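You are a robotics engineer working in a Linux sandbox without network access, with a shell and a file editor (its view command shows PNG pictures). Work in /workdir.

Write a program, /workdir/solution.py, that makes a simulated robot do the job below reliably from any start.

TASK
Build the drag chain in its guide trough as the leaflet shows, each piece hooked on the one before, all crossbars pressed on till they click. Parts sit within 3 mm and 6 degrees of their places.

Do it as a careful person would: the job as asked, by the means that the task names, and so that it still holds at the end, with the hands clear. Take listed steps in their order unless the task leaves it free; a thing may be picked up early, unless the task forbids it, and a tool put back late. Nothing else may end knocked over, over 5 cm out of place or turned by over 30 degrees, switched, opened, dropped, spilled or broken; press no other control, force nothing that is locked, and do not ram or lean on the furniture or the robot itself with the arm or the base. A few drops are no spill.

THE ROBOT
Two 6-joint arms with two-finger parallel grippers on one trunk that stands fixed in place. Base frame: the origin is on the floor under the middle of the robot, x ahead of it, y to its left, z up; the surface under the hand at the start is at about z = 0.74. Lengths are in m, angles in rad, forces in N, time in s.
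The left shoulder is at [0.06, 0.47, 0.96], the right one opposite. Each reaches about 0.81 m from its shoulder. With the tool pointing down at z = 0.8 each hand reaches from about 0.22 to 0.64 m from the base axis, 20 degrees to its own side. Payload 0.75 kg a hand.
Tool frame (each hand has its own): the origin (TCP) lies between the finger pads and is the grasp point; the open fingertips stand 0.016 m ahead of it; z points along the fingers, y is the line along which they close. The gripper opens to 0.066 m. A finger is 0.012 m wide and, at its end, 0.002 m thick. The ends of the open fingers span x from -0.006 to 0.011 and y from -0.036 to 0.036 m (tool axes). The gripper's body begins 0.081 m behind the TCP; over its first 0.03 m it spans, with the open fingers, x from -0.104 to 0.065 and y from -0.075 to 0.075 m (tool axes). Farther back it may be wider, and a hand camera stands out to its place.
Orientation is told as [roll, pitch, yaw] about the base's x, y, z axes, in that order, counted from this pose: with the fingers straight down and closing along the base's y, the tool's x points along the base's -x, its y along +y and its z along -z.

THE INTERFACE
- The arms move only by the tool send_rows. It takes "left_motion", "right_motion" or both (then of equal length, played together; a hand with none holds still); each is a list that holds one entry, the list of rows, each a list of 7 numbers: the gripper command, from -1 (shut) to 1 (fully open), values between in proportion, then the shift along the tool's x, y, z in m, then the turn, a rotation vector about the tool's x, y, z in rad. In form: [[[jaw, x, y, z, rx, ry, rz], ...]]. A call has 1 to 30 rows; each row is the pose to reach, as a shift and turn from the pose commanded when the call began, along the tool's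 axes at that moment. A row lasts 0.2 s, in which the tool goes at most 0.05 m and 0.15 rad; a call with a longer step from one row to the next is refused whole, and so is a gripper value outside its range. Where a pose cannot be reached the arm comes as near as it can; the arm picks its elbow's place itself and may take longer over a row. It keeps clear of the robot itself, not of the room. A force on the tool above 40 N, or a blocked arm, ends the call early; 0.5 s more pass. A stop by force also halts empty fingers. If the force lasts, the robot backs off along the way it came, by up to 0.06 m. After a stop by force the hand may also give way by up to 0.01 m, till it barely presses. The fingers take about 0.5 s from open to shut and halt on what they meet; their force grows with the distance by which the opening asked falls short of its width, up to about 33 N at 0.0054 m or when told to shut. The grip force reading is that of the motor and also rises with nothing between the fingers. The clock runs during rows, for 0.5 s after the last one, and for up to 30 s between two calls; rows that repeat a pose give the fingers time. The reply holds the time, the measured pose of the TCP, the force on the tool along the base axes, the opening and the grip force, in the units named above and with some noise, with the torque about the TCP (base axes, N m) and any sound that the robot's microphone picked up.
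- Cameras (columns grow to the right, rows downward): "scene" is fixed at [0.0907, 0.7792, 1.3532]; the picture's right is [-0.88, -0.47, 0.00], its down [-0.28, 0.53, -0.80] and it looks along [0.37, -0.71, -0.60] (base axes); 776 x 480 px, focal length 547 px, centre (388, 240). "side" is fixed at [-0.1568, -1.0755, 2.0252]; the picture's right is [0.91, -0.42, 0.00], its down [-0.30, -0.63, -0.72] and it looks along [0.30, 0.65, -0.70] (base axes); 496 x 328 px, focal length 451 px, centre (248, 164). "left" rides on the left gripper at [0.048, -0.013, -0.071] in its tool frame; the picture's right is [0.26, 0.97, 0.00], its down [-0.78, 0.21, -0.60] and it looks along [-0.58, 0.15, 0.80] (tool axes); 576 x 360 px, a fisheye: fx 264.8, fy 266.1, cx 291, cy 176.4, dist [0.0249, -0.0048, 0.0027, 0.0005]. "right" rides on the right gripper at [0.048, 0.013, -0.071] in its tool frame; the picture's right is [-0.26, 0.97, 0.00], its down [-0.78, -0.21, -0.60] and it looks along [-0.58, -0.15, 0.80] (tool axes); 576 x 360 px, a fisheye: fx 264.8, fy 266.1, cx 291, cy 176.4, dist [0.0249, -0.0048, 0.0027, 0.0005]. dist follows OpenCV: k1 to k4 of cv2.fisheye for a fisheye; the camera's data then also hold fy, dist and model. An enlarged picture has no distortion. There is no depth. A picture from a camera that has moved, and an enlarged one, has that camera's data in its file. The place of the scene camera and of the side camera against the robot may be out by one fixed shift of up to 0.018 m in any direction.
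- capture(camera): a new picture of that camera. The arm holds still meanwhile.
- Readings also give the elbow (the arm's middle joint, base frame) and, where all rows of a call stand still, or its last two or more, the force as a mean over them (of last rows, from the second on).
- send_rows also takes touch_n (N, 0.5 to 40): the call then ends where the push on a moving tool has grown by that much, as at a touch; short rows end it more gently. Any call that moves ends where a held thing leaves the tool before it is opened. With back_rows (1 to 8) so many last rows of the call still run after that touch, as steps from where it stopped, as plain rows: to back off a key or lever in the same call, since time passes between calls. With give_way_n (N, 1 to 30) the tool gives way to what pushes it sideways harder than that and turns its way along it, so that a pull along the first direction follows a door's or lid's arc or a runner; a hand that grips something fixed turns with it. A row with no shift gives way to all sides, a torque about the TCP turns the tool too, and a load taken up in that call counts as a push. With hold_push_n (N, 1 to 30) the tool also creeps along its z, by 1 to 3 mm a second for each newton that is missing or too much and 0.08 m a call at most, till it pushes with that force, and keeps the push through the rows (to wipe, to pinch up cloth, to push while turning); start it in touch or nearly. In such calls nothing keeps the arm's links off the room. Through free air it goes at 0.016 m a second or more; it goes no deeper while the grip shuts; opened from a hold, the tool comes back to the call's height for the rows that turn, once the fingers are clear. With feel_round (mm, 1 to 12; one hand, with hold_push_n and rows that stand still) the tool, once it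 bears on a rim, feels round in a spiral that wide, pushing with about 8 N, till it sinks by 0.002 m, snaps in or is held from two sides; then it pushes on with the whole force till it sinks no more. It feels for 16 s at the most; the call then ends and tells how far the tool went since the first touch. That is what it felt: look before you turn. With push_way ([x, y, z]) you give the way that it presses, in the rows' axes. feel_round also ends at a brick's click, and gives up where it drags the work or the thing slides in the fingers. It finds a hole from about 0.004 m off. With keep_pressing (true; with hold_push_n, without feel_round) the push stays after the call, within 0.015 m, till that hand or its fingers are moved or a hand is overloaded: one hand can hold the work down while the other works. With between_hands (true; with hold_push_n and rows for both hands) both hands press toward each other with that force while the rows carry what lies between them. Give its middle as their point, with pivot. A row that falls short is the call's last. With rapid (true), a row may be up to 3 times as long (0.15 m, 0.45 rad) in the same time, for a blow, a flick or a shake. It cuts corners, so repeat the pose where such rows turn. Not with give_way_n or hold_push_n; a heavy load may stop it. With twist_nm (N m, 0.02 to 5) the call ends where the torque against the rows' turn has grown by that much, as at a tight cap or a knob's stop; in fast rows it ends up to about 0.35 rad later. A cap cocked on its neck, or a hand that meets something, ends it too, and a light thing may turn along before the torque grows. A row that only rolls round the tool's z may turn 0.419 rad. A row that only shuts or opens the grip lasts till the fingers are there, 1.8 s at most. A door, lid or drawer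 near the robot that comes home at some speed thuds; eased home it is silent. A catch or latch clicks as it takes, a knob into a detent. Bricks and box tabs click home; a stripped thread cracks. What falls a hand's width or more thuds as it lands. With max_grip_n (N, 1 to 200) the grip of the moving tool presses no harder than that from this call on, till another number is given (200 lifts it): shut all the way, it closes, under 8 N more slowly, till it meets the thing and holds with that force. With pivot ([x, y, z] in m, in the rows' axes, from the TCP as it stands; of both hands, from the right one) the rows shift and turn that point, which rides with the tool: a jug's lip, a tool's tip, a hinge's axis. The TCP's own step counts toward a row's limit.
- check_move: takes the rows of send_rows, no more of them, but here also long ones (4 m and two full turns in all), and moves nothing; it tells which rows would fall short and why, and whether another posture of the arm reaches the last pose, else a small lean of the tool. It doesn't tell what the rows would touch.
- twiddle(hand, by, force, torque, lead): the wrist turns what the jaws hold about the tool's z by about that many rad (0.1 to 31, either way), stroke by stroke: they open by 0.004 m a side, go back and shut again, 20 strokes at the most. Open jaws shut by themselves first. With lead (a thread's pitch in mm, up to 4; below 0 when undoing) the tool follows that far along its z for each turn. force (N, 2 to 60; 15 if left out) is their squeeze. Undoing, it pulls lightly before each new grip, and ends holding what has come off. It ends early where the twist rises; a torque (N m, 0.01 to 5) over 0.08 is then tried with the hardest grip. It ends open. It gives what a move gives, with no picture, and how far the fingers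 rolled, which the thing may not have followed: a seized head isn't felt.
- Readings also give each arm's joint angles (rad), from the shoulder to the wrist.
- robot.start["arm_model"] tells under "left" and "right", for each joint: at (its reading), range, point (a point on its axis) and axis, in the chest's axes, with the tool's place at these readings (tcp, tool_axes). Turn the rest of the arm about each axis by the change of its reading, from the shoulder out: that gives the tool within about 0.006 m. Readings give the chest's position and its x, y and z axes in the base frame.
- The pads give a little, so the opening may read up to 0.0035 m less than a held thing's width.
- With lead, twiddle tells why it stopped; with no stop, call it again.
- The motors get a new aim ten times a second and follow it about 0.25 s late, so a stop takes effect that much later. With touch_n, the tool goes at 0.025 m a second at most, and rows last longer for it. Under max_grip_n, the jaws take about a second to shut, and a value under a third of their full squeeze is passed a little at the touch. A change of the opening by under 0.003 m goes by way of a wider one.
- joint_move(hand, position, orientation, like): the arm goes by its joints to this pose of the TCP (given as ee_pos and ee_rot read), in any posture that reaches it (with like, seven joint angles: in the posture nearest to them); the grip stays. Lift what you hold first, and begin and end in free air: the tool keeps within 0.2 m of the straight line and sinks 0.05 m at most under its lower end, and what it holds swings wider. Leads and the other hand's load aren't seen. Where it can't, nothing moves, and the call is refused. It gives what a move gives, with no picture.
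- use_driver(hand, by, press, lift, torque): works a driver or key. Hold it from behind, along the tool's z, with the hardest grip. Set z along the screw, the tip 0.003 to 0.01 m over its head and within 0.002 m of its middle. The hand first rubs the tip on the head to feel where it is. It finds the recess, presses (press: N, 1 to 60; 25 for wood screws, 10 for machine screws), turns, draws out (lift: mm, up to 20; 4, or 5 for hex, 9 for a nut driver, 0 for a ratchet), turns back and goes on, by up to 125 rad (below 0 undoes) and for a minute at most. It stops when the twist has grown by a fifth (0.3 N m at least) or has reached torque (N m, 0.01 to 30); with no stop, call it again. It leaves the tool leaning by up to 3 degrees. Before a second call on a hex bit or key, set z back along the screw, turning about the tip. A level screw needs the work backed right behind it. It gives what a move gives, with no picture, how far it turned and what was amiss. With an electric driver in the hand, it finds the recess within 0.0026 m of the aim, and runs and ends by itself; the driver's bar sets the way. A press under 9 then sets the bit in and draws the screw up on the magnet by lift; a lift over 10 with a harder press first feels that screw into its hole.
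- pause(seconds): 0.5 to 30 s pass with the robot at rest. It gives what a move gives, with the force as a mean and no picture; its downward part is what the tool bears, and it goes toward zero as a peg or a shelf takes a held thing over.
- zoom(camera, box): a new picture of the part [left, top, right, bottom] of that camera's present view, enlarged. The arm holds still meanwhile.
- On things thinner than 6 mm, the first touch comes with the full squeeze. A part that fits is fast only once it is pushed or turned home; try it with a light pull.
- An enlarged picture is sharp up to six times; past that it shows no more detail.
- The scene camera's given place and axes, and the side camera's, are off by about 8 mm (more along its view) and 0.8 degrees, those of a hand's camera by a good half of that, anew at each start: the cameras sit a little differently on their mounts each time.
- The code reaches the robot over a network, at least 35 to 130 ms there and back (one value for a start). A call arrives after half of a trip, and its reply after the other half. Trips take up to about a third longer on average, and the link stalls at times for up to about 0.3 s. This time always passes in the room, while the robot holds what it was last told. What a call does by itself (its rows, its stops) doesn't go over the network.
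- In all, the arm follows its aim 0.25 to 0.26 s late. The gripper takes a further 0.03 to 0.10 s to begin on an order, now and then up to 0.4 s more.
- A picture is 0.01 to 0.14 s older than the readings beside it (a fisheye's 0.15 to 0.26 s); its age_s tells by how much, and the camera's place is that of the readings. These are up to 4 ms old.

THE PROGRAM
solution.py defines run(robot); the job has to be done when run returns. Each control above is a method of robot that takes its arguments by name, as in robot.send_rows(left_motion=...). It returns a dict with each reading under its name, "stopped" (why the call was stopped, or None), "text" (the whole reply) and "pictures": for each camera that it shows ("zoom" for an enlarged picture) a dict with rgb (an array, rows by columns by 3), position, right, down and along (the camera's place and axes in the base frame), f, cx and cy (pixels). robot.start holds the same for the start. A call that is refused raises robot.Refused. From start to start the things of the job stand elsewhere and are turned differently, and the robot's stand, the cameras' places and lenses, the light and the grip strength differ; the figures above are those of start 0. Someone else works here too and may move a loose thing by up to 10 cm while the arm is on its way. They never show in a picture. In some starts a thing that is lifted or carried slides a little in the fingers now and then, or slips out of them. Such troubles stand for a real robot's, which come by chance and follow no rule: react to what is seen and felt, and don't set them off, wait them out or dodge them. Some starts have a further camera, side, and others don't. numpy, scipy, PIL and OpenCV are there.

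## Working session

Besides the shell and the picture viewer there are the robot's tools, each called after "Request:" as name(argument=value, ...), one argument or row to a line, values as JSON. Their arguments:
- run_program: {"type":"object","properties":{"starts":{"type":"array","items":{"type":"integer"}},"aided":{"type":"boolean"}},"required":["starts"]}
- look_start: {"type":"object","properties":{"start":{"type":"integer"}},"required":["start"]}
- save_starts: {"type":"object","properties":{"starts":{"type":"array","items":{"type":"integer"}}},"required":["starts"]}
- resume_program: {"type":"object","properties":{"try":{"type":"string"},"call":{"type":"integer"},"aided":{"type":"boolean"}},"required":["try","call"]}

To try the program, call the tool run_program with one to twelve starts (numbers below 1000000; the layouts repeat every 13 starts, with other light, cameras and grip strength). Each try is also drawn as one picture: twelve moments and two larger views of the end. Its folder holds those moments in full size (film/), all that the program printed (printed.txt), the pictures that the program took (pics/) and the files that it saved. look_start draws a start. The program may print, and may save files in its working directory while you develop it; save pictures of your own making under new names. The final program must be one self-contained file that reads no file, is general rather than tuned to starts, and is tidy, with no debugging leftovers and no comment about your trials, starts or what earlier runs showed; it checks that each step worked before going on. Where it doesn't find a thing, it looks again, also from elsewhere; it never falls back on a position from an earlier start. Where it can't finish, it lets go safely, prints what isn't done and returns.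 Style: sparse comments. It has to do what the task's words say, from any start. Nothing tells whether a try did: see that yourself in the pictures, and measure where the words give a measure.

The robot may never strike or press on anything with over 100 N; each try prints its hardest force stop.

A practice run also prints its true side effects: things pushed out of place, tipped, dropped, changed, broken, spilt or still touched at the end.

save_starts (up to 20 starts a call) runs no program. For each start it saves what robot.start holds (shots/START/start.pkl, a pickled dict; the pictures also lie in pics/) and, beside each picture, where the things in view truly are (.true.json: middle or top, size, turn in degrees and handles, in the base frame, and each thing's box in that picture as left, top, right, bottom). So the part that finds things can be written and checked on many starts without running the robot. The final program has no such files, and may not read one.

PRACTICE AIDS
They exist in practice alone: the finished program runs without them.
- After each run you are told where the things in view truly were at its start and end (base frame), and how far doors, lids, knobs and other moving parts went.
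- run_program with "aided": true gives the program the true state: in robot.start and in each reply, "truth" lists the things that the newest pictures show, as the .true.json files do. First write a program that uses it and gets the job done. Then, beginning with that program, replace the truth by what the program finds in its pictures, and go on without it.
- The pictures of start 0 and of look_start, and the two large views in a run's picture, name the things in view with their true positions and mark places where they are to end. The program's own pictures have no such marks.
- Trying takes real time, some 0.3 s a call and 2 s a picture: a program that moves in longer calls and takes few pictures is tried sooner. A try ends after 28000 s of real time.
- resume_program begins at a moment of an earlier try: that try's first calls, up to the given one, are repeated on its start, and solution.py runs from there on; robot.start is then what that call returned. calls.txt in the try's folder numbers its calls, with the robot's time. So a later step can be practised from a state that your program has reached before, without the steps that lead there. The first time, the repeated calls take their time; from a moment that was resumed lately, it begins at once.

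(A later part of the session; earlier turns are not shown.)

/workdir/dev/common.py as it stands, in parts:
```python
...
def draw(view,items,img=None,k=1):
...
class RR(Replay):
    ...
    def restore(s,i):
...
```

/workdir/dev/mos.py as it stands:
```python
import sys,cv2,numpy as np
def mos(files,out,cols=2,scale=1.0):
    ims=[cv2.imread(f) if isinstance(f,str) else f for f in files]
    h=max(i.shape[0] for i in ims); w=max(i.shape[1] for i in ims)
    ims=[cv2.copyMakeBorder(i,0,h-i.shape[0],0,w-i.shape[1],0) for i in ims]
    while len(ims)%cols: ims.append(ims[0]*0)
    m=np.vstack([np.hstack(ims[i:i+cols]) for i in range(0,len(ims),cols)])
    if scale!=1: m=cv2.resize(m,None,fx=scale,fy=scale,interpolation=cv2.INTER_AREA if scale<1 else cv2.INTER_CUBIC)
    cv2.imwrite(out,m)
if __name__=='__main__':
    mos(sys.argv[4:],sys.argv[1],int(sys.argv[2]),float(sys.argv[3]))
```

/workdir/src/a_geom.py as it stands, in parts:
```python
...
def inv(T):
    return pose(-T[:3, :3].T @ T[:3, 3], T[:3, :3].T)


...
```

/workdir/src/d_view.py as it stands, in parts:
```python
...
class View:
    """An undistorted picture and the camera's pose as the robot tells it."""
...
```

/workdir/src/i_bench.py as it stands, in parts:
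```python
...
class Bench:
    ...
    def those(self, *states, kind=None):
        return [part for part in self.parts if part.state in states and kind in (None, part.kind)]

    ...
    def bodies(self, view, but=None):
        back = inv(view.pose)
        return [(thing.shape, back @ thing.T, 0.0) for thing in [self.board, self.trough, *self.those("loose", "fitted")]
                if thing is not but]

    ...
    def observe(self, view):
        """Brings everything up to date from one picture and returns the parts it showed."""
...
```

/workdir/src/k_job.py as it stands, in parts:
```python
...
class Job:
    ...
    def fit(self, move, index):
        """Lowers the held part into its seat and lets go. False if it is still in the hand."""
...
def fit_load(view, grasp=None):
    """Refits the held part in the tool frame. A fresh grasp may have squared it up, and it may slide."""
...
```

Request:
run_program(
  starts=[100,101,102,103,104,106,108,109],
  aided=true,
)

```text
start 100: the program ran to its end; ended at 823 s after 574 calls; force stops 0; side effects: none; picture: runs/014_start100/film.png
truly, at the start (base frame, m): blue anchor bracket middle [0.583, 0.098, 0.767], turned 122.0 degrees; orange end bracket middle [0.591, -0.141, 0.767], turned -57.0 degrees; loose chain link middle [0.376, 0.451, 0.763], turned -43.0 degrees; loose chain link middle [0.477, 0.388, 0.767], turned -91.0 degrees; loose chain link middle [0.577, 0.281, 0.767], turned -114.0 degrees; loose chain link middle [0.329, -0.213, 0.767], turned -82.0 degrees; loose chain link middle [0.665, -0.308, 0.757], turned -90.0 degrees; loose chain link middle [0.467, -0.33, 0.767], turned 56.0 degrees; white crossbar middle [0.306, 0.172, 0.755], turned 27.0 degrees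; white crossbar middle [0.305, 0.289, 0.75], turned 11.0 degrees; white crossbar middle [0.368, -0.128, 0.76], turned -150.0 degrees; white crossbar middle [0.375, 0.11, 0.76], turned 98.0 degrees; white crossbar middle [0.298, -0.051, 0.747], turned -163.0 degrees; white crossbar middle [0.296, 0.044, 0.75], turned 166.0 degrees; chain kit board middle [0.47, 0.035, 0.745], turned -90.0 degrees; guide trough middle [0.482, 0.035, 0.76], turned -90.0 degrees
truly, at the end (base frame, m): blue anchor bracket middle [0.482, 0.209, 0.773], turned -90.0 degrees; orange end bracket middle [0.482, -0.141, 0.773], turned -90.0 degrees; loose chain link middle [0.481, 0.058, 0.773], turned -90.0 degrees; loose chain link middle [0.481, 0.158, 0.773], turned -90.0 degrees; loose chain link middle [0.481, 0.108, 0.773], turned -90.0 degrees; loose chain link middle [0.482, -0.041, 0.773], turned -90.0 degrees; loose chain link middle [0.482, -0.091, 0.773], turned -90.0 degrees; loose chain link middle [0.482, 0.009, 0.773], turned -90.0 degrees; white crossbar middle [0.481, 0.058, 0.783], turned -89.0 degrees; white crossbar middle [0.482, 0.009, 0.783], turned 90.0 degrees; white crossbar middle [0.482, -0.041, 0.782], turned 90.0 degrees; white crossbar middle [0.481, 0.158, 0.782], turned -90.0 degrees; white crossbar middle [0.298, -0.051, 0.747], turned -163.0 degrees; white crossbar middle [0.481, 0.108, 0.782], turned 90.0 degrees; chain kit board middle [0.47, 0.035, 0.745], turned -90.0 degrees; guide trough middle [0.482, 0.035, 0.76], turned -90.0 degrees
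Not done: the bar would not go in

start 101: the program ran to its end; ended at 1033 s after 672 calls; force stops 0; side effects: none; picture: runs/014_start101/film.png
truly, at the start (base frame, m): blue anchor bracket middle [0.591, 0.21, 0.767], turned -173.0 degrees; orange end bracket middle [0.633, 0.0, 0.765], turned 85.0 degrees; loose chain link middle [0.582, 0.313, 0.767], turned -11.0 degrees; loose chain link middle [0.386, 0.234, 0.767], turned 8.0 degrees; loose chain link middle [0.543, 0.436, 0.765], turned -60.0 degrees; loose chain link middle [0.381, -0.233, 0.767], turned 64.0 degrees; loose chain link middle [0.583, -0.163, 0.767], turned -81.0 degrees; loose chain link middle [0.48, -0.366, 0.764], turned 90.0 degrees; white crossbar middle [0.627, 0.136, 0.755], turned -68.0 degrees; white crossbar middle [0.318, 0.341, 0.76], turned -162.0 degrees; white crossbar middle [0.396, -0.091, 0.76], turned 129.0 degrees; white crossbar middle [0.381, -0.026, 0.76], turned -87.0 degrees; white crossbar middle [0.315, -0.374, 0.747], turned 74.0 degrees; white crossbar middle [0.315, -0.231, 0.757], turned -163.0 degrees; guide trough middle [0.482, 0.035, 0.76], turned -90.0 degrees; chain kit board middle [0.47, 0.035, 0.745], turned -90.0 degrees
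truly, at the end (base frame, m): blue anchor bracket middle [0.482, 0.208, 0.773], turned -90.0 degrees; orange end bracket middle [0.481, -0.145, 0.773], turned -90.0 degrees; loose chain link middle [0.481, 0.056, 0.773], turned -90.0 degrees; loose chain link middle [0.481, 0.156, 0.773], turned -90.0 degrees; loose chain link middle [0.481, 0.106, 0.773], turned -90.0 degrees; loose chain link middle [0.481, -0.045, 0.773], turned -90.0 degrees; loose chain link middle [0.481, -0.095, 0.773], turned -90.0 degrees; loose chain link middle [0.481, 0.005, 0.773], turned -90.0 degrees; white crossbar middle [0.627, 0.136, 0.755], turned -68.0 degrees; white crossbar middle [0.481, 0.106, 0.782], turned -91.0 degrees; white crossbar middle [0.481, 0.056, 0.782], turned 90.0 degrees; white crossbar middle [0.482, 0.156, 0.781], turned -90.0 degrees; white crossbar middle [0.391, -0.087, 0.757], turned 0.0 degrees; white crossbar middle [0.481, 0.005, 0.782], turned -91.0 degrees; chain kit board middle [0.47, 0.035, 0.745], turned -90.0 degrees; guide trough middle [0.482, 0.035, 0.76], turned -90.0 degrees
Not done: the bar would not go in

start 102: the program ran to its end; ended at 1000 s after 647 calls; force stops 0; side effects: none; picture: runs/014_start102/film.png
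truly, at the start (base frame, m): blue anchor bracket middle [0.566, -0.048, 0.767], turned 90.0 degrees; orange end bracket middle [0.57, -0.167, 0.767], turned 81.0 degrees; loose chain link middle [0.344, 0.264, 0.767], turned 24.0 degrees; loose chain link middle [0.615, 0.165, 0.767], turned 37.0 degrees; loose chain link middle [0.539, 0.296, 0.763], turned 174.0 degrees; loose chain link middle [0.337, -0.419, 0.767], turned 30.0 degrees; loose chain link middle [0.494, -0.396, 0.767], turned 9.0 degrees; loose chain link middle [0.615, -0.44, 0.767], turned 43.0 degrees; white crossbar middle [0.327, -0.032, 0.76], turned -123.0 degrees; white crossbar middle [0.308, 0.054, 0.755], turned 56.0 degrees; white crossbar middle [0.327, -0.285, 0.76], turned -67.0 degrees; white crossbar middle [0.636, -0.318, 0.755], turned 35.0 degrees; white crossbar middle [0.4, -0.274, 0.76], turned 82.0 degrees; white crossbar middle [0.55, -0.323, 0.76], turned 29.0 degrees; guide trough middle [0.482, -0.115, 0.76], turned -90.0 degrees; chain kit board middle [0.47, -0.115, 0.745], turned -90.0 degrees
truly, at the end (base frame, m): blue anchor bracket middle [0.483, 0.058, 0.773], turned -90.0 degrees; orange end bracket middle [0.482, -0.295, 0.773], turned -90.0 degrees; loose chain link middle [0.483, 0.007, 0.773], turned -90.0 degrees; loose chain link middle [0.482, -0.245, 0.773], turned -90.0 degrees; loose chain link middle [0.482, -0.194, 0.773], turned -90.0 degrees; loose chain link middle [0.482, -0.044, 0.773], turned -90.0 degrees; loose chain link middle [0.482, -0.094, 0.773], turned -90.0 degrees; loose chain link middle [0.482, -0.144, 0.773], turned -90.0 degrees; white crossbar middle [0.482, -0.044, 0.782], turned -90.0 degrees; white crossbar middle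 [0.483, 0.007, 0.782], turned -90.0 degrees; white crossbar middle [0.482, -0.194, 0.782], turned -90.0 degrees; white crossbar middle [0.482, -0.245, 0.782], turned 90.0 degrees; white crossbar middle [0.482, -0.144, 0.782], turned -90.0 degrees; white crossbar middle [0.482, -0.094, 0.782], turned 89.0 degrees; chain kit board middle [0.47, -0.115, 0.745], turned -90.0 degrees; guide trough middle [0.483, -0.114, 0.76], turned -90.0 degrees

start 103: the program ran to its end; ended at 1103 s after 727 calls; force stops 0; side effects: none; picture: runs/014_start103/film.png
truly, at the start (base frame, m): blue anchor bracket middle [0.58, -0.151, 0.767], turned 7.0 degrees; orange end bracket middle [0.606, -0.237, 0.767], turned -170.0 degrees; loose chain link middle [0.586, 0.099, 0.767], turned 87.0 degrees; loose chain link middle [0.483, 0.304, 0.767], turned 86.0 degrees; loose chain link middle [0.66, 0.254, 0.76], turned -58.0 degrees; loose chain link middle [0.435, -0.417, 0.767], turned -128.0 degrees; loose chain link middle [0.368, -0.271, 0.767], turned 134.0 degrees; loose chain link middle [0.639, -0.448, 0.764], turned 165.0 degrees; white crossbar middle [0.35, 0.301, 0.76], turned -179.0 degrees; white crossbar middle [0.391, 0.163, 0.76], turned -173.0 degrees; white crossbar middle [0.293, 0.114, 0.75], turned -174.0 degrees; white crossbar middle [0.384, -0.003, 0.76], turned 101.0 degrees; white crossbar middle [0.329, -0.136, 0.76], turned -132.0 degrees; white crossbar middle [0.314, -0.187, 0.755], turned -102.0 degrees; guide trough middle [0.482, -0.065, 0.76], turned -90.0 degrees; chain kit board middle [0.47, -0.065, 0.745], turned -90.0 degrees
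truly, at the end (base frame, m): blue anchor bracket middle [0.481, 0.107, 0.773], turned -90.0 degrees; orange end bracket middle [0.48, -0.246, 0.773], turned -90.0 degrees; loose chain link middle [0.48, -0.196, 0.773], turned -90.0 degrees; loose chain link middle [0.48, 0.055, 0.773], turned -90.0 degrees; loose chain link middle [0.48, -0.146, 0.773], turned -90.0 degrees; loose chain link middle [0.48, -0.095, 0.773], turned -90.0 degrees; loose chain link middle [0.48, -0.045, 0.773], turned -90.0 degrees; loose chain link middle [0.48, 0.005, 0.773], turned -90.0 degrees; white crossbar middle [0.48, -0.146, 0.782], turned 90.0 degrees; white crossbar middle [0.48, 0.055, 0.782], turned 90.0 degrees; white crossbar middle [0.48, -0.196, 0.782], turned -91.0 degrees; white crossbar middle [0.48, -0.045, 0.782], turned 90.0 degrees; white crossbar middle [0.48, -0.095, 0.782], turned -90.0 degrees; white crossbar middle [0.48, 0.005, 0.782], turned 90.0 degrees; guide trough middle [0.481, -0.066, 0.76], turned -90.0 degrees; chain kit board middle [0.47, -0.065, 0.745], turned -90.0 degrees

start 104: the program ran to its end; ended at 824 s after 536 calls; force stops 0; side effects: none; picture: runs/014_start104/film.png
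truly, at the start (base frame, m): blue anchor bracket middle [0.542, 0.108, 0.767], turned -53.0 degrees; orange end bracket middle [0.544, -0.024, 0.767], turned -86.0 degrees; loose chain link middle [0.318, 0.312, 0.767], turned 50.0 degrees; loose chain link middle [0.448, 0.332, 0.767], turned -41.0 degrees; loose chain link middle [0.561, 0.397, 0.767], turned -126.0 degrees; loose chain link middle [0.309, -0.367, 0.764], turned -179.0 degrees; loose chain link middle [0.34, -0.186, 0.767], turned -176.0 degrees; loose chain link middle [0.467, -0.295, 0.767], turned 42.0 degrees; white crossbar middle [0.364, 0.193, 0.76], turned -164.0 degrees; white crossbar middle [0.362, 0.451, 0.75], turned -49.0 degrees; white crossbar middle [0.329, -0.088, 0.76], turned -98.0 degrees; white crossbar middle [0.274, 0.2, 0.76], turned -21.0 degrees; white crossbar middle [0.574, -0.189, 0.755], turned -93.0 degrees; white crossbar middle [0.607, -0.256, 0.747], turned -178.0 degrees; guide trough middle [0.432, 0.035, 0.76], turned -90.0 degrees; chain kit board middle [0.42, 0.035, 0.745], turned -90.0 degrees
truly, at the end (base frame, m): blue anchor bracket middle [0.433, 0.21, 0.773], turned -90.0 degrees; orange end bracket middle [0.432, -0.142, 0.773], turned -89.0 degrees; loose chain link middle [0.432, 0.058, 0.773], turned -90.0 degrees; loose chain link middle [0.433, 0.158, 0.773], turned -90.0 degrees; loose chain link middle [0.432, 0.108, 0.773], turned -91.0 degrees; loose chain link middle [0.432, -0.092, 0.773], turned -90.0 degrees; loose chain link middle [0.432, -0.042, 0.773], turned -90.0 degrees; loose chain link middle [0.432, 0.008, 0.773], turned -91.0 degrees; white crossbar middle [0.432, 0.108, 0.782], turned -90.0 degrees; white crossbar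 middle [0.432, 0.058, 0.782], turned 90.0 degrees; white crossbar middle [0.432, 0.008, 0.782], turned 89.0 degrees; white crossbar middle [0.433, 0.158, 0.782], turned -90.0 degrees; white crossbar middle [0.432, -0.042, 0.782], turned -90.0 degrees; white crossbar middle [0.329, -0.025, 0.757], turned 30.0 degrees; chain kit board middle [0.42, 0.035, 0.745], turned -90.0 degrees; guide trough middle [0.432, 0.035, 0.76], turned -90.0 degrees
Not done: the bar would not go in

start 106: the program ran to its end; ended at 591 s after 397 calls; force stops 0; side effects: none; picture: runs/014_start106/film.png
truly, at the start (base frame, m): blue anchor bracket middle [0.632, 0.199, 0.765], turned 84.0 degrees; orange end bracket middle [0.601, -0.042, 0.767], turned -149.0 degrees; loose chain link middle [0.371, 0.479, 0.767], turned 113.0 degrees; loose chain link middle [0.477, 0.45, 0.767], turned -178.0 degrees; loose chain link middle [0.681, 0.377, 0.757], turned 144.0 degrees; loose chain link middle [0.649, -0.205, 0.762], turned -35.0 degrees; loose chain link middle [0.474, -0.2, 0.767], turned -156.0 degrees; loose chain link middle [0.578, -0.327, 0.763], turned 78.0 degrees; white crossbar middle [0.367, -0.11, 0.76], turned 146.0 degrees; white crossbar middle [0.307, 0.073, 0.75], turned 176.0 degrees; white crossbar middle [0.336, 0.302, 0.76], turned 40.0 degrees; white crossbar middle [0.365, 0.173, 0.76], turned -162.0 degrees; white crossbar middle [0.42, -0.076, 0.76], turned 163.0 degrees; white crossbar middle [0.351, -0.172, 0.76], turned 80.0 degrees; chain kit board middle [0.47, 0.085, 0.745], turned -90.0 degrees; guide trough middle [0.482, 0.085, 0.76], turned -90.0 degrees
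truly, at the end (base frame, m): blue anchor bracket middle [0.481, 0.259, 0.773], turned -90.0 degrees; orange end bracket middle [0.601, -0.042, 0.767], turned -149.0 degrees; loose chain link middle [0.481, 0.158, 0.773], turned -90.0 degrees; loose chain link middle [0.481, 0.208, 0.773], turned -90.0 degrees; loose chain link middle [0.482, 0.009, 0.773], turned -90.0 degrees; loose chain link middle [0.482, -0.041, 0.773], turned -90.0 degrees; loose chain link middle [0.482, 0.059, 0.773], turned -90.0 degrees; loose chain link middle [0.481, 0.108, 0.773], turned -90.0 degrees; white crossbar middle [0.367, -0.11, 0.76], turned 146.0 degrees; white crossbar middle [0.307, 0.073, 0.75], turned 176.0 degrees; white crossbar middle [0.336, 0.302, 0.76], turned 40.0 degrees; white crossbar middle [0.365, 0.173, 0.76], turned -162.0 degrees; white crossbar middle [0.42, -0.076, 0.76], turned 163.0 degrees; white crossbar middle [0.351, -0.172, 0.76], turned 80.0 degrees; guide trough middle [0.482, 0.085, 0.76], turned -90.0 degrees; chain kit board middle [0.47, 0.085, 0.745], turned -90.0 degrees
Not done: the end would not go in

start 108: the program ran to its end; ended at 741 s after 490 calls; force stops 0; side effects: none; picture: runs/014_start108/film.png
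truly, at the start (base frame, m): blue anchor bracket middle [0.607, 0.209, 0.767], turned -100.0 degrees; orange end bracket middle [0.587, -0.149, 0.767], turned -150.0 degrees; loose chain link middle [0.373, 0.438, 0.764], turned 130.0 degrees; loose chain link middle [0.675, 0.348, 0.757], turned 4.0 degrees; loose chain link middle [0.492, 0.454, 0.762], turned -108.0 degrees; loose chain link middle [0.382, -0.174, 0.767], turned -53.0 degrees; loose chain link middle [0.475, -0.28, 0.767], turned 86.0 degrees; loose chain link middle [0.662, -0.293, 0.76], turned -46.0 degrees; white crossbar middle [0.392, 0.273, 0.76], turned -56.0 degrees; white crossbar middle [0.299, 0.136, 0.75], turned 171.0 degrees; white crossbar middle [0.352, 0.167, 0.76], turned -132.0 degrees; white crossbar middle [0.578, -0.006, 0.76], turned 40.0 degrees; white crossbar middle [0.349, -0.027, 0.76], turned -36.0 degrees; white crossbar middle [0.318, 0.026, 0.755], turned 79.0 degrees; guide trough middle [0.482, 0.035, 0.76], turned -90.0 degrees; chain kit board middle [0.47, 0.035, 0.745], turned -90.0 degrees
truly, at the end (base frame, m): blue anchor bracket middle [0.482, 0.208, 0.773], turned -90.0 degrees; orange end bracket middle [0.482, -0.145, 0.773], turned -90.0 degrees; loose chain link middle [0.482, 0.106, 0.773], turned -90.0 degrees; loose chain link middle [0.482, 0.056, 0.773], turned -90.0 degrees; loose chain link middle [0.482, 0.156, 0.773], turned -90.0 degrees; loose chain link middle [0.482, -0.045, 0.773], turned -90.0 degrees; loose chain link middle [0.482, 0.005, 0.773], turned -90.0 degrees; loose chain link middle [0.482, -0.095, 0.773], turned -90.0 degrees; white crossbar middle [0.482, 0.106, 0.782], turned 90.0 degrees; white crossbar middle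 [0.482, 0.005, 0.782], turned 90.0 degrees; white crossbar middle [0.482, 0.156, 0.782], turned 90.0 degrees; white crossbar middle [0.578, -0.006, 0.76], turned 40.0 degrees; white crossbar middle [0.482, -0.045, 0.782], turned -90.0 degrees; white crossbar middle [0.482, 0.056, 0.782], turned -90.0 degrees; guide trough middle [0.483, 0.035, 0.76], turned -90.0 degrees; chain kit board middle [0.47, 0.035, 0.745], turned -90.0 degrees
Not done: no bar within reach

start 109: the program ran to its end; ended at 1047 s after 665 calls; force stops 0; side effects: none; picture: runs/014_start109/film.png
truly, at the start (base frame, m): blue anchor bracket middle [0.324, -0.076, 0.767], turned 1.0 degrees; orange end bracket middle [0.6, -0.112, 0.767], turned -77.0 degrees; loose chain link middle [0.336, 0.201, 0.767], turned 6.0 degrees; loose chain link middle [0.335, 0.313, 0.767], turned -14.0 degrees; loose chain link middle [0.627, 0.263, 0.767], turned -140.0 degrees; loose chain link middle [0.341, -0.316, 0.767], turned -169.0 degrees; loose chain link middle [0.348, -0.426, 0.767], turned -145.0 degrees; loose chain link middle [0.55, -0.478, 0.762], turned -54.0 degrees; white crossbar middle [0.302, -0.216, 0.75], turned 17.0 degrees; white crossbar middle [0.516, 0.244, 0.76], turned -168.0 degrees; white crossbar middle [0.402, -0.138, 0.76], turned 4.0 degrees; white crossbar middle [0.296, 0.089, 0.75], turned -174.0 degrees; white crossbar middle [0.602, -0.206, 0.76], turned -118.0 degrees; white crossbar middle [0.447, -0.472, 0.747], turned -89.0 degrees; guide trough middle [0.482, -0.065, 0.76], turned -90.0 degrees; chain kit board middle [0.47, -0.065, 0.745], turned -90.0 degrees
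truly, at the end (base frame, m): blue anchor bracket middle [0.482, 0.109, 0.773], turned -90.0 degrees; orange end bracket middle [0.483, -0.242, 0.773], turned -90.0 degrees; loose chain link middle [0.481, 0.058, 0.773], turned -90.0 degrees; loose chain link middle [0.483, -0.142, 0.773], turned -89.0 degrees; loose chain link middle [0.483, -0.192, 0.773], turned -90.0 degrees; loose chain link middle [0.483, -0.042, 0.773], turned -90.0 degrees; loose chain link middle [0.483, -0.092, 0.773], turned -89.0 degrees; loose chain link middle [0.482, 0.008, 0.773], turned -90.0 degrees; white crossbar middle [0.483, -0.092, 0.782], turned 91.0 degrees; white crossbar middle [0.481, 0.058, 0.782], turned -90.0 degrees; white crossbar middle [0.483, -0.042, 0.782], turned -89.0 degrees; white crossbar middle [0.482, 0.008, 0.782], turned -90.0 degrees; white crossbar middle [0.483, -0.142, 0.782], turned -89.0 degrees; white crossbar middle [0.447, -0.472, 0.747], turned -89.0 degrees; green wiping cloth middle [0.458, 0.518, 0.759], its own corners [[0.433, 0.587, 0.741], [0.37, 0.507, 0.759], [0.408, 0.48, 0.759], [0.521, 0.6, 0.741]], 28% lying open; short black tube middle [0.589, -0.68, 0.802], turned -90.0 degrees
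Not done: the bar would not go in
```

```bash
cd /workdir; cat > dev/n.sh <<'E'
#!/bin/bash
# n.sh run start from to [exclude]
awk -v a=$3 -v b=$4 '{i=substr($1,2)+0} i>=a&&i<=b' /workdir/runs/$(printf %03d $1)_start$2/notes.txt | grep -vE "${5:- trough }" | sed 's/  */ /g' | cut -c1-170
E
chmod +x dev/n.sh; for s in 100 101 102 103 104 106 108 109; do echo "== $s"; grep -E "HEARD|STOPPED|DROPPED|END cpu" runs/014_start$s/notes.txt | cut -c1-140; done; dev/n.sh 14 100 480 530; echo; dev/n.sh 14 106 370 400
```

```text
== 100
[453] HEARD pop, pop
[574] END cpu 47
== 101
[391] HEARD pop
[672] END cpu 57
== 102
[647] END cpu 40
== 103
[727] END cpu 46
== 104
[536] END cpu 55
== 106
[397] END cpu 41
== 108
[240] STOPPED stopped in row 6 (right hand): the held thing left the tool; the commanded pose is now the measured one
[240] DROPPED [650.9 -285.0 809.0]
[307] STOPPED stopped in row 6 (right hand): the held thing left the tool; the commanded pose is now the measured one
[307] DROPPED [583.5 -147.7 824.4]
[490] END cpu 35
== 109
[665] END cpu 56
[480] hover True [0.0 0.0 0.0 0.0 -0.0 0.0] [-0.7 -2.2 -1.0 0.3 0.2 0.2]
[485] at 0.8 [0.4 -0.1 0.7 -0.1 0.8 0.4]
[486] gap 0.0121 [0.6 0.6 0.9]
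[488] load 0.59 [-0.7 -0.0 0.1 -0.6 -0.1 0.1] 0.0121
[491] load 0.65 [0.4 0.1 -1.0 0.3 0.1 -0.1] 0.0121
[493] load 0.69 [0.1 0.0 -0.4 0.2 0.1 0.1] 0.0121
[493] line [-0.9 -1.8 -14.9 -0.2 0.4 0.0]
[494] sink 0 [-0.8 -0.2 28.7] [-0.9 0.7 1.6] 0 0
[495] sink 0 [0.1 -0.2 25.4] [0.2 -0.9 1.1] 0 0
[496] sink 0 [-0.1 -0.1 22.3] [0.0 -0.2 0.9] 0 0
[497] sink 0 [0.7 -0.4 16.7] [0.3 -0.9 1.3] 0 0
[498] sink 0 [0.7 0.2 12.9] [0.4 0.2 1.6] 0 0
[499] sink 0 [1.4 0.3 8.7] [1.6 -1.7 0.8] 0 0
[500] sink 0 [1.3 0.5 4.5] [1.4 -1.5 0.9] 0 0
[501] sink 0 [1.1 1.5 2.3] [2.2 -0.9 3.9] 1 0
[505] FITTED bar 5 True [-0.2 -0.1 1.2 -0.2 1.8 -0.1] [249.2 0.5 16.2] 1 0
[505] MOVE bar 6 right 6.9 [298.6 -49.8 747.0] [1.0 0.0 15.0] w56 f[0.0 0.0 180.0] p35 y0 r0
[508] hover True [-0.0 -0.1 -0.1 -0.1 -0.3 0.1] [-14.4 0.3 -40.6 0.3 1.3 0.8]
[510] hover True [-0.0 -0.1 -0.1 -0.1 -0.5 0.1] [12.3 9.4 -61.8 0.2 1.1 0.7]
[526] at 89.5 [36.8 17.6 -79.6 -0.2 1.0 0.8]
[526] gap 0.0662 [2.8 0.0 5.4]
[529] LOST bar [298.6 -49.9 746.9]
[529] SEARCH bar 0.29860797703812186 -0.04992904743647109

[371] LOST end [604.2 -43.0 768.6]
[371] hover False [-0.0 0.0 -0.0 0.0 0.0 -0.0] [-1.5 -0.9 -1.4 -0.3 0.3 -0.0]
[371] SEARCH end 0.6042468123530175 -0.042954191779571355
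[373] found end [604.1 -43.0 768.6] 0.71
[373] MOVE end 7 right 4.7 [604.1 -43.0 768.7] [18 0 17] w56 f[0.0 0.0 180.0] p-30 y0 r0
[375] LOST end [604.1 -43.0 768.7]
[375] hover False [0.0 0.0 -0.0 0.0 0.0 0.0] [-1.7 0.2 -1.1 0.1 0.2 0.2]
[375] SEARCH end 0.604101527107355 -0.04299865698841058
[377] found end [604.1 -42.9 768.4] 0.73
[377] MOVE end 7 right 4.7 [604.1 -42.9 768.6] [18 0 17] w56 f[0.0 0.0 180.0] p-30 y0 r0
[379] LOST end [604.1 -42.9 768.6]
[379] hover False [0.0 -0.0 0.0 -0.0 -0.0 0.0] [-0.8 0.3 0.0 -0.1 0.1 0.0]
[379] SEARCH end 0.6040749647130406 -0.042934001880975736
[381] found end [604.1 -43.0 768.5] 0.72
[381] MOVE end 7 right 4.7 [604.1 -43.0 768.6] [18 0 17] w56 f[0.0 0.0 180.0] p-30 y0 r0
[383] LOST end [604.1 -43.0 768.6]
[383] hover False [0.0 0.0 0.0 -0.0 -0.0 0.0] [-2.0 -0.2 -1.1 0.2 0.3 -0.1]
[383] SEARCH end 0.6040688732771623 -0.04303217769215166
[385] found end [604.1 -43.0 768.3] 0.71
[385] MOVE end 7 right 4.7 [604.1 -43.0 768.4] [18 0 17] w56 f[0.0 0.0 180.0] p-30 y0 r0
[387] LOST end [604.1 -43.0 768.4]
[387] hover False [0.0 0.0 0.0 0.0 -0.0 0.0] [-0.1 0.9 1.0 0.0 0.0 0.1]
[387] SEARCH end 0.6040642787041969 -0.042999374868021314
[389] found end [604.2 -42.9 767.5] 0.73
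[389] MOVE end 7 right 4.7 [604.1 -43.0 768.4] [18 0 17] w56 f[0.0 0.0 180.0] p-30 y0 r0
[391] LOST end [604.1 -43.0 768.4]
[391] hover False [-0.0 0.0 -0.0 0.0 0.0 -0.0] [-1.0 0.1 0.2 0.2 0.0 0.4]
[391] SEARCH end 0.6040920186770256 -0.04300530566483977
[393] found end [604.1 -43.0 767.6] 0.73
[393] MOVE end 7 right 4.7 [604.1 -43.0 768.4] [18 0 17] w56 f[0.0 0.0 180.0] p-30 y0 r0
[395] LOST end [604.1 -43.0 768.4]
[395] hover False [-0.0 -0.0 -0.0 -0.0 0.0 -0.0] [-1.0 1.1 -0.0 -0.2 0.1 0.2]
[395] SEARCH end 0.6040937013130753 -0.04302943850102735
[397] found end [604.1 -42.9 767.6] 0.74
[397] END cpu 41
```

```bash
cd /workdir; python3 - <<'E'
import pickle
L=pickle.load(open('runs/014_start100/log.pkl','rb'))
for i in (506,507,509,512,526):
    print(i,[l for l in L[i][2]['text'].split('\n') if not l.startswith(('left','chest','right_ft','right_wrist','right_grasp','right_finger','time'))])
E
for s in 101 104 108 109; do echo == $s; dev/n.sh 14 $s 440 700 "trough|sink|load|line|gap|SEARCH" | grep -A16 -m1 -E "MOVE bar $([ $s = 101 ] && echo 5 || echo 6)"; done; dev/n.sh 14 108 30 36; dev/n.sh 14 108 485 700
```

```text
506 ['right_ee_pos: [0.2889, -0.0549, 0.8536]', 'right_ee_rot: [-0.707, -0.64, 1.101]', 'right_joint angles: [1.389, 0.497, 0.0, 1.895, -1.271, 0.906, 1.459]', 'right_elbow: [0.0951, -0.2751, 1.196]', "right joints allow a turn about the tool's z of: [1.571, -4.538]"]
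507 ['right_ee_pos: [0.2454, -0.0658, 0.8415]', 'right_ee_rot: [0.04, -0.97, 0.319]', 'right_joint angles: [1.48, 0.443, 0.0, 2.121, -1.569, 0.831, 2.445]', 'right_elbow: [0.0787, -0.286, 1.2072]', "right hand out of reach, approached as far as the arm can: row 6 (row 6: the arm would meet the robot's body; short by 0.028 m and 0.017 rad)", "right joints allow a turn about the tool's z of: [0.349, 0.0]"]
509 ['right_ee_pos: [0.2453, -0.0657, 0.8416]', 'right_ee_rot: [0.044, -0.971, 0.318]', 'right_joint angles: [1.48, 0.443, 0.0, 2.122, -1.571, 0.831, 2.449]', 'right_elbow: [0.0787, -0.286, 1.2072]', "right hand out of reach, approached as far as the arm can: row 1 (row 1: the arm would meet the robot's body; short by 0.013 m and 0.0 rad)", "right joints allow a turn about the tool's z of: [0.349, 0.0]"]
512 ['right_ee_pos: [0.2452, -0.0659, 0.8416]', 'right_ee_rot: [0.049, -0.971, 0.313]', 'right_joint angles: [1.48, 0.442, 0.0, 2.122, -1.571, 0.833, 2.452]', 'right_elbow: [0.0769, -0.2909, 1.2063]', "right hand out of reach, approached as far as the arm can: row 1 (row 1: the arm would meet the robot's body; short by 0.005 m and 0.0 rad)", "right joints allow a turn about the tool's z of: [0.349, 0.0]"]
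526 ['right_ee_pos: [0.2436, -0.0658, 0.8418]', 'right_ee_rot: [0.057, -0.97, 0.305]', 'right_joint angles: [1.484, 0.442, 0.0, 2.126, -1.573, 0.831, 2.459]', 'right_elbow: [0.0792, -0.288, 1.2065]', "right hand out of reach, approached as far as the arm can: row 1 (row 1: the arm would meet the robot's body; short by 0.005 m and 0.0 rad)", "right joints allow a turn about the tool's z of: [0.349, 0.0]"]
== 101
[594] MOVE bar 5 right 12.3 [321.2 -375.4 749.0] [2.0 0.0 17.0] w56 f[0.0 0.0 180.0] p110 y0 r0
[597] hover True [0.1 0.3 -0.7 -2.2 0.3 0.2] [-2.0 2.9 -4.7 -2.5 1.2 0.0]
[599] hover True [0.1 0.3 -0.8 -2.4 0.1 0.1] [-1.3 1.7 -2.1 -0.4 0.2 0.0]
[603] at 1.0 [0.3 0.1 -1.1 -0.4 0.1 -0.3]
[606] slid? 0.4 0.69 [0.6 -0.4 1.8 0.0 8.7 0.4]
[606] put down 10.6 [407.7 -85.8 756.4]
[617] PARKED True [-0.2 -0.2 1.7 1.2 -1.2 -0.2]
[617] MOVE bar 5 right 7.3 [397.0 -86.0 757.9] [1.0 0.0 15.0] w56 f[0.0 0.0 180.0] p35 y0 r0
[619] hover True [0.0 -0.2 -0.4 -1.1 -0.3 -0.1] [-4.1 0.9 -3.7 -1.3 0.3 0.1]
[621] LOST bar [397.0 -86.2 757.5]
[621] hover False [0.0 -0.2 -0.4 -1.1 -0.3 -0.1] [-0.4 -1.7 -1.5 -0.3 0.5 -0.2]
[624] found bar [397.4 -86.4 756.6] 0.69
[624] MOVE bar 5 right 7.2 [397.4 -86.5 756.7] [1.0 0.0 15.0] w56 f[0.0 0.0 180.0] p35 y0 r0
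[627] hover True [-0.1 0.0 0.2 -0.0 -0.2 -0.0] [-1.6 -1.1 -0.2 0.4 -0.1 -0.5]
[629] LOST bar [397.3 -86.4 756.9]
[629] hover False [-0.1 0.1 0.2 -0.0 -0.2 -0.0] [1.3 0.5 1.3 0.2 -0.2 -0.2]
[632] found bar [397.3 -86.6 756.6] 0.7
== 104
[474] MOVE bar 6 right 13.8 [611.5 -255.1 747.5] [2.0 0.0 17.0] w56 f[0.0 0.0 180.0] p100 y0 r0
[476] hover True [-0.0 0.2 0.0 0.0 0.0 -0.0] [3.9 -1.1 6.7 -0.5 -0.9 0.6]
[478] hover True [0.0 0.2 0.1 0.0 0.1 0.0] [4.5 -1.0 4.1 -0.2 -0.5 -0.3]
[482] at 1.5 [-0.7 0.8 -1.3 -0.1 -0.6 -0.3]
[485] put down 11.0 [341.3 -17.4 756.5]
[495] PARKED True [0.5 -0.4 1.4 0.2 -0.5 0.1]
[495] MOVE bar 6 right 7.0 [332.8 -23.1 757.8] [1.0 0.0 15.0] w56 f[0.0 0.0 180.0] p35 y0 r0
[497] LOST bar [332.8 -23.1 757.8]
[497] hover False [-0.0 -0.1 -0.1 0.0 -0.0 0.0] [-6.2 -5.6 -24.4 -1.0 1.6 1.0]
[500] found bar [333.1 -23.0 756.6] 0.67
[500] MOVE bar 6 right 7.2 [333.1 -23.0 756.7] [1.0 0.0 15.0] w56 f[0.0 0.0 180.0] p35 y0 r0
[503] LOST bar [333.1 -23.0 756.7]
[503] hover False [-0.0 -0.0 -0.0 0.0 -0.0 0.0] [-5.1 -2.5 -14.6 -0.6 0.3 0.7]
[506] found bar [333.0 -23.0 756.6] 0.68
[506] MOVE bar 6 right 7.2 [333.0 -23.1 756.7] [1.0 0.0 15.0] w56 f[0.0 0.0 180.0] p35 y0 r0
[509] LOST bar [333.0 -23.1 756.7]
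[509] hover False [-0.0 -0.0 -0.0 0.0 -0.0 0.0] [-6.1 -1.0 -21.6 -0.9 -0.7 2.2]
== 108
== 109
[616] MOVE bar 6 right 6.9 [453.8 -471.8 747.9] [1.0 0.0 15.0] w56 f[0.0 0.0 180.0] p35 y0 r0
[619] hover True [0.1 0.0 0.0 0.0 0.0 -0.0] [-0.1 -0.1 1.5 -0.2 0.3 0.5]
[621] LOST bar [453.8 -471.8 748.0]
[621] hover False [0.1 0.0 0.1 0.0 0.0 -0.0] [-1.7 1.7 1.4 0.0 0.5 0.2]
[623] found bar [454.0 -471.9 746.7] 0.7
[623] MOVE bar 6 right 7.3 [454.0 -471.9 748.4] [1.0 0.0 15.0] w56 f[0.0 0.0 180.0] p35 y0 r0
[625] hover True [0.1 0.3 -0.3 0.5 0.8 -0.1] [-0.0 -0.9 -1.1 0.2 0.9 -0.7]
[627] LOST bar [454.2 -471.6 747.9]
[627] hover False [0.2 0.3 -0.4 0.5 0.8 -0.1] [-4.2 2.2 1.7 0.4 0.4 0.2]
[629] found bar [454.4 -472.0 750.4] 0.7
[629] MOVE bar 6 right 7.2 [454.4 -472.0 749.9] [1.0 0.0 15.0] w56 f[0.0 0.0 180.0] p35 y0 r0
[631] hover True [0.1 0.3 -1.6 0.7 0.9 -0.1] [-1.1 -1.7 -4.4 0.5 1.3 -0.2]
[633] LOST bar [454.5 -471.7 748.1]
[633] hover False [0.2 0.2 -1.6 0.7 1.0 -0.1] [-2.3 -0.0 -0.5 -0.0 0.2 0.3]
[635] found bar [454.3 -471.9 746.6] 0.72
[635] MOVE bar 6 right 7.3 [454.3 -471.9 748.3] [1.0 0.0 15.0] w56 f[0.0 0.0 180.0] p35 y0 r0
[637] hover True [0.1 0.3 -0.3 0.4 0.6 -0.1] [-0.3 -1.4 -2.0 -0.1 0.6 -0.1]
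[33] found link [382.4 -174.4 767.2] 0.63
[33] found bar [578.2 -5.1 760.5] 0.65
[33] found bar [298.9 131.7 760.5] 0.64
[33] found bar [316.9 25.9 759.3] 0.64
[33] found bar [348.7 -27.0 760.6] 0.73
[33] found end [588.5 -148.0 767.3] 0.68
[33] found link [475.3 -279.8 767.2] 0.6
[33] found link [664.1 -292.3 761.5] 0.63
[33] found bar [391.6 275.3 760.6] 0.62
[33] found bar [351.8 169.1 760.5] 0.52
[33] found anchor [607.3 210.8 767.0] 0.56
[33] found link [491.5 456.3 762.0] 0.54
[33] found link [675.1 349.8 757.1] 0.62
[33] found link [371.0 439.7 763.0] 0.56
[33] MOVE anchor 0 left 2.6 [607.8 210.5 767.0] [-19 0 17] w56 f[0.0 0.0 180.0] p10 y0 r0
[35] hover True [-0.4 -0.1 0.3 -0.2 0.5 -0.0] [-1.7 -2.7 3.4 -0.6 0.0 -0.2]
[485] sink 13 [-1.0 -0.0 8.3] [-0.9 0.7 8.9] 0 0
[486] sink 13 [3.2 -0.0 1.7] [-2.3 1.3 6.4] 1 0
[490] FITTED bar 5 True [0.6 -1.8 3.0 -1.8 -1.5 -0.1] [251.5 -2.4 18.0] 1 0
[490] END cpu 35
```

```bash
cd /workdir; cat > dev/t_tr.py <<'E'
exec(open('/workdir/dev/common.py').read())
ims=[]; k=.75
for a in sys.argv[1:]:
    if '_' in a: R=RR(a); continue
    if '.' in a: k=float(a); continue
    j,v=R.restore(int(a)); B=j.bench; om=View.merit; out=[]
    def merit(self,kind,fit):
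        m=om(self,kind,fit); out.append(f'{kind} {fit.score:.2f}/{m:.2f}'); return m
    View.merit=merit; B.discover=lambda v:[]
    things=B.bodies(v)[2:]
    if v.arm.held is not None: fit_load(v); bl=v.blockers.pop(); img=draw(v,[bl[:2]]); v.blockers.append(bl)
    else: img=None
    P=B.those('loose','fitted'); B.observe(v); View.merit=om
    print(a,out[-14:])
    ims.append(draw(v,[(p.shape,inv(v.pose)@p.T,B.bodies(v,p)) for p in P+[B.trough]],img))
if os.path.exists('/workdir/pics/m0.png'): os.remove('/workdir/pics/m0.png')
mos(ims,'/workdir/pics/m0.png',min(3,len(ims)),k)
E
python3 dev/t_tr.py 14_106 371 14_101 621 14_104 497 14_109 621 14_108 490 14_100 457; for s in 100 101 102 103 104 106 108 109; do echo $s $(grep LOST runs/014_start$s/notes.txt | awk '{printf "%s%s ",$1,$3}'); done; dev/n.sh 14 100 446 457; dev/n.sh 14 108 470 490
```

```text
371 ['board 0.64/0.64', 'end 0.74/0.39']
621 ['board 0.78/0.78', 'trough 0.88/0.88', 'bar 0.71/0.33', 'link 0.65/0.65', 'link 0.67/0.75', 'end 0.74/0.74']
497 ['bar 0.73/0.15', 'link 0.56/0.53', 'bar 0.70/0.50', 'link 0.54/0.62', 'end 0.66/0.66', 'bar 0.75/0.54', 'link 0.52/0.60', 'bar 0.71/0.54', 'link 0.52/0.60', 'bar 0.69/0.53', 'link 0.50/0.58', 'bar 0.72/0.67', 'link 0.50/0.58', 'anchor 0.68/0.63']
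621 ['trough 0.61/0.61', 'bar 0.61/0.34', 'end 0.57/0.42', 'link 0.39/0.19', 'bar 0.38/0.30', 'link 0.40/0.30', 'bar 0.39/0.09', 'link 0.39/0.43', 'bar 0.39/0.06', 'link 0.42/0.49', 'bar 0.20/-0.04', 'bar 0.18/-0.04', 'link 0.42/0.49', 'anchor 0.43/0.00']
490 ['board 0.68/0.68', 'trough 0.56/0.56', 'bar 0.83/0.78', 'bar 0.29/0.24', 'link 0.43/0.51', 'link 0.55/0.63', 'link 0.56/0.63', 'end 0.68/0.68', 'bar 0.37/0.32']
457 ['bar 0.85/0.80', 'trough 0.55/0.55', 'link 0.21/0.29', 'bar 0.74/0.69', 'link 0.26/0.34', 'link 0.60/0.68', 'link 0.40/0.46', 'link 0.66/0.74', 'bar 0.69/0.64']
100 [529]bar [535]bar [541]bar [547]bar [553]bar [559]bar [565]bar [571]bar
101 [33]bar [33]bar [33]bar [33]bar [218]bar [395]bar [560]bar [621]bar [629]bar [637]bar [645]bar [653]bar [661]bar [669]bar
102
103 [33]end [366]bar
104 [33]bar [33]bar [156]bar [189]bar [497]bar [503]bar [509]bar [515]bar [521]bar [527]bar [533]bar
106 [33]bar [166]bar [199]link [324]bar [367]end [371]end [375]end [379]end [383]end [387]end [391]end [395]end
108 [263]link
109 [33]bar [33]bar [67]link [589]bar [621]bar [627]bar [633]bar [639]bar [645]bar [651]bar [657]bar [663]bar
[446] load 0.78 [-2.1 0.2 3.0 0.2 0.0 -0.3] 0.0552
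[448] load 0.8 [-0.1 0.2 0.2 0.1 0.0 0.0] 0.0552
[448] line [-0.2 1.0 -20.0 0.3 0.2 0.2]
[449] sink 0 [2.6 0.8 39.0] [-2.1 -0.1 2.6] 4 0
[450] sink 0 [3.5 1.2 38.1] [-1.8 -0.2 6.9] 4 0
[451] sink 13 [3.5 0.9 37.3] [0.6 1.1 10.4] 4 0
[452] sink 13 [3.3 -0.3 37.1] [2.1 2.5 9.5] 4 0
[453] HEARD pop, pop
[453] sink 13 [-6.4 -2.0 21.9] [1.3 1.8 0.0] 4 2
[454] sink 0 [-2.7 -1.4 21.8] [-3.4 -2.9 0.6] 4 2
[455] sink 0 [-1.2 -0.6 17.9] [-3.0 -3.5 1.4] 4 2
[456] sink 0 [-1.0 -0.3 14.1] [-2.5 -2.5 -0.2] 4 2
[457] sink 0 [-0.1 -1.0 9.8] [-2.1 -2.7 1.2] 4 2
[471] slid? 0.51 0.52 [-0.7 0.3 0.4 -1.6 -0.4 0.7]
[471] load 0.51 [-0.3 0.1 -0.3 -0.5 0.0 0.4] 0.012
[473] load 0.66 [0.2 0.1 -0.2 -0.0 0.0 0.0] 0.012
[475] load 0.68 [0.0 0.0 -0.2 -0.0 0.0 0.0] 0.012
[475] line [-1.6 0.7 -13.6 0.1 -0.3 0.2]
[476] sink 0 [-0.2 0.3 28.7] [-0.3 -0.8 1.0] 0 0
[477] sink 0 [-0.3 0.3 25.6] [-0.8 0.7 1.4] 0 0
[478] sink 0 [0.3 -1.0 19.0] [1.8 -1.2 0.6] 0 0
[479] sink 0 [-0.1 -0.7 14.7] [2.1 -1.1 0.4] 0 0
[480] sink 0 [-0.5 -0.6 11.7] [0.8 -1.0 1.8] 0 0
[481] sink 0 [-1.2 0.2 8.7] [1.8 -2.1 1.7] 0 0
[482] sink 0 [-2.6 1.2 8.4] [0.8 -1.0 4.3] 0 0
[483] sink 13 [-3.2 1.4 8.4] [3.2 -2.5 7.4] 0 0
[484] sink 13 [-1.9 0.6 8.4] [0.2 -0.2 7.2] 0 0
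[485] sink 13 [-1.0 -0.0 8.3] [-0.9 0.7 8.9] 0 0
[486] sink 13 [3.2 -0.0 1.7] [-2.3 1.3 6.4] 1 0
[490] FITTED bar 5 True [0.6 -1.8 3.0 -1.8 -1.5 -0.1] [251.5 -2.4 18.0] 1 0
[490] END cpu 35
```

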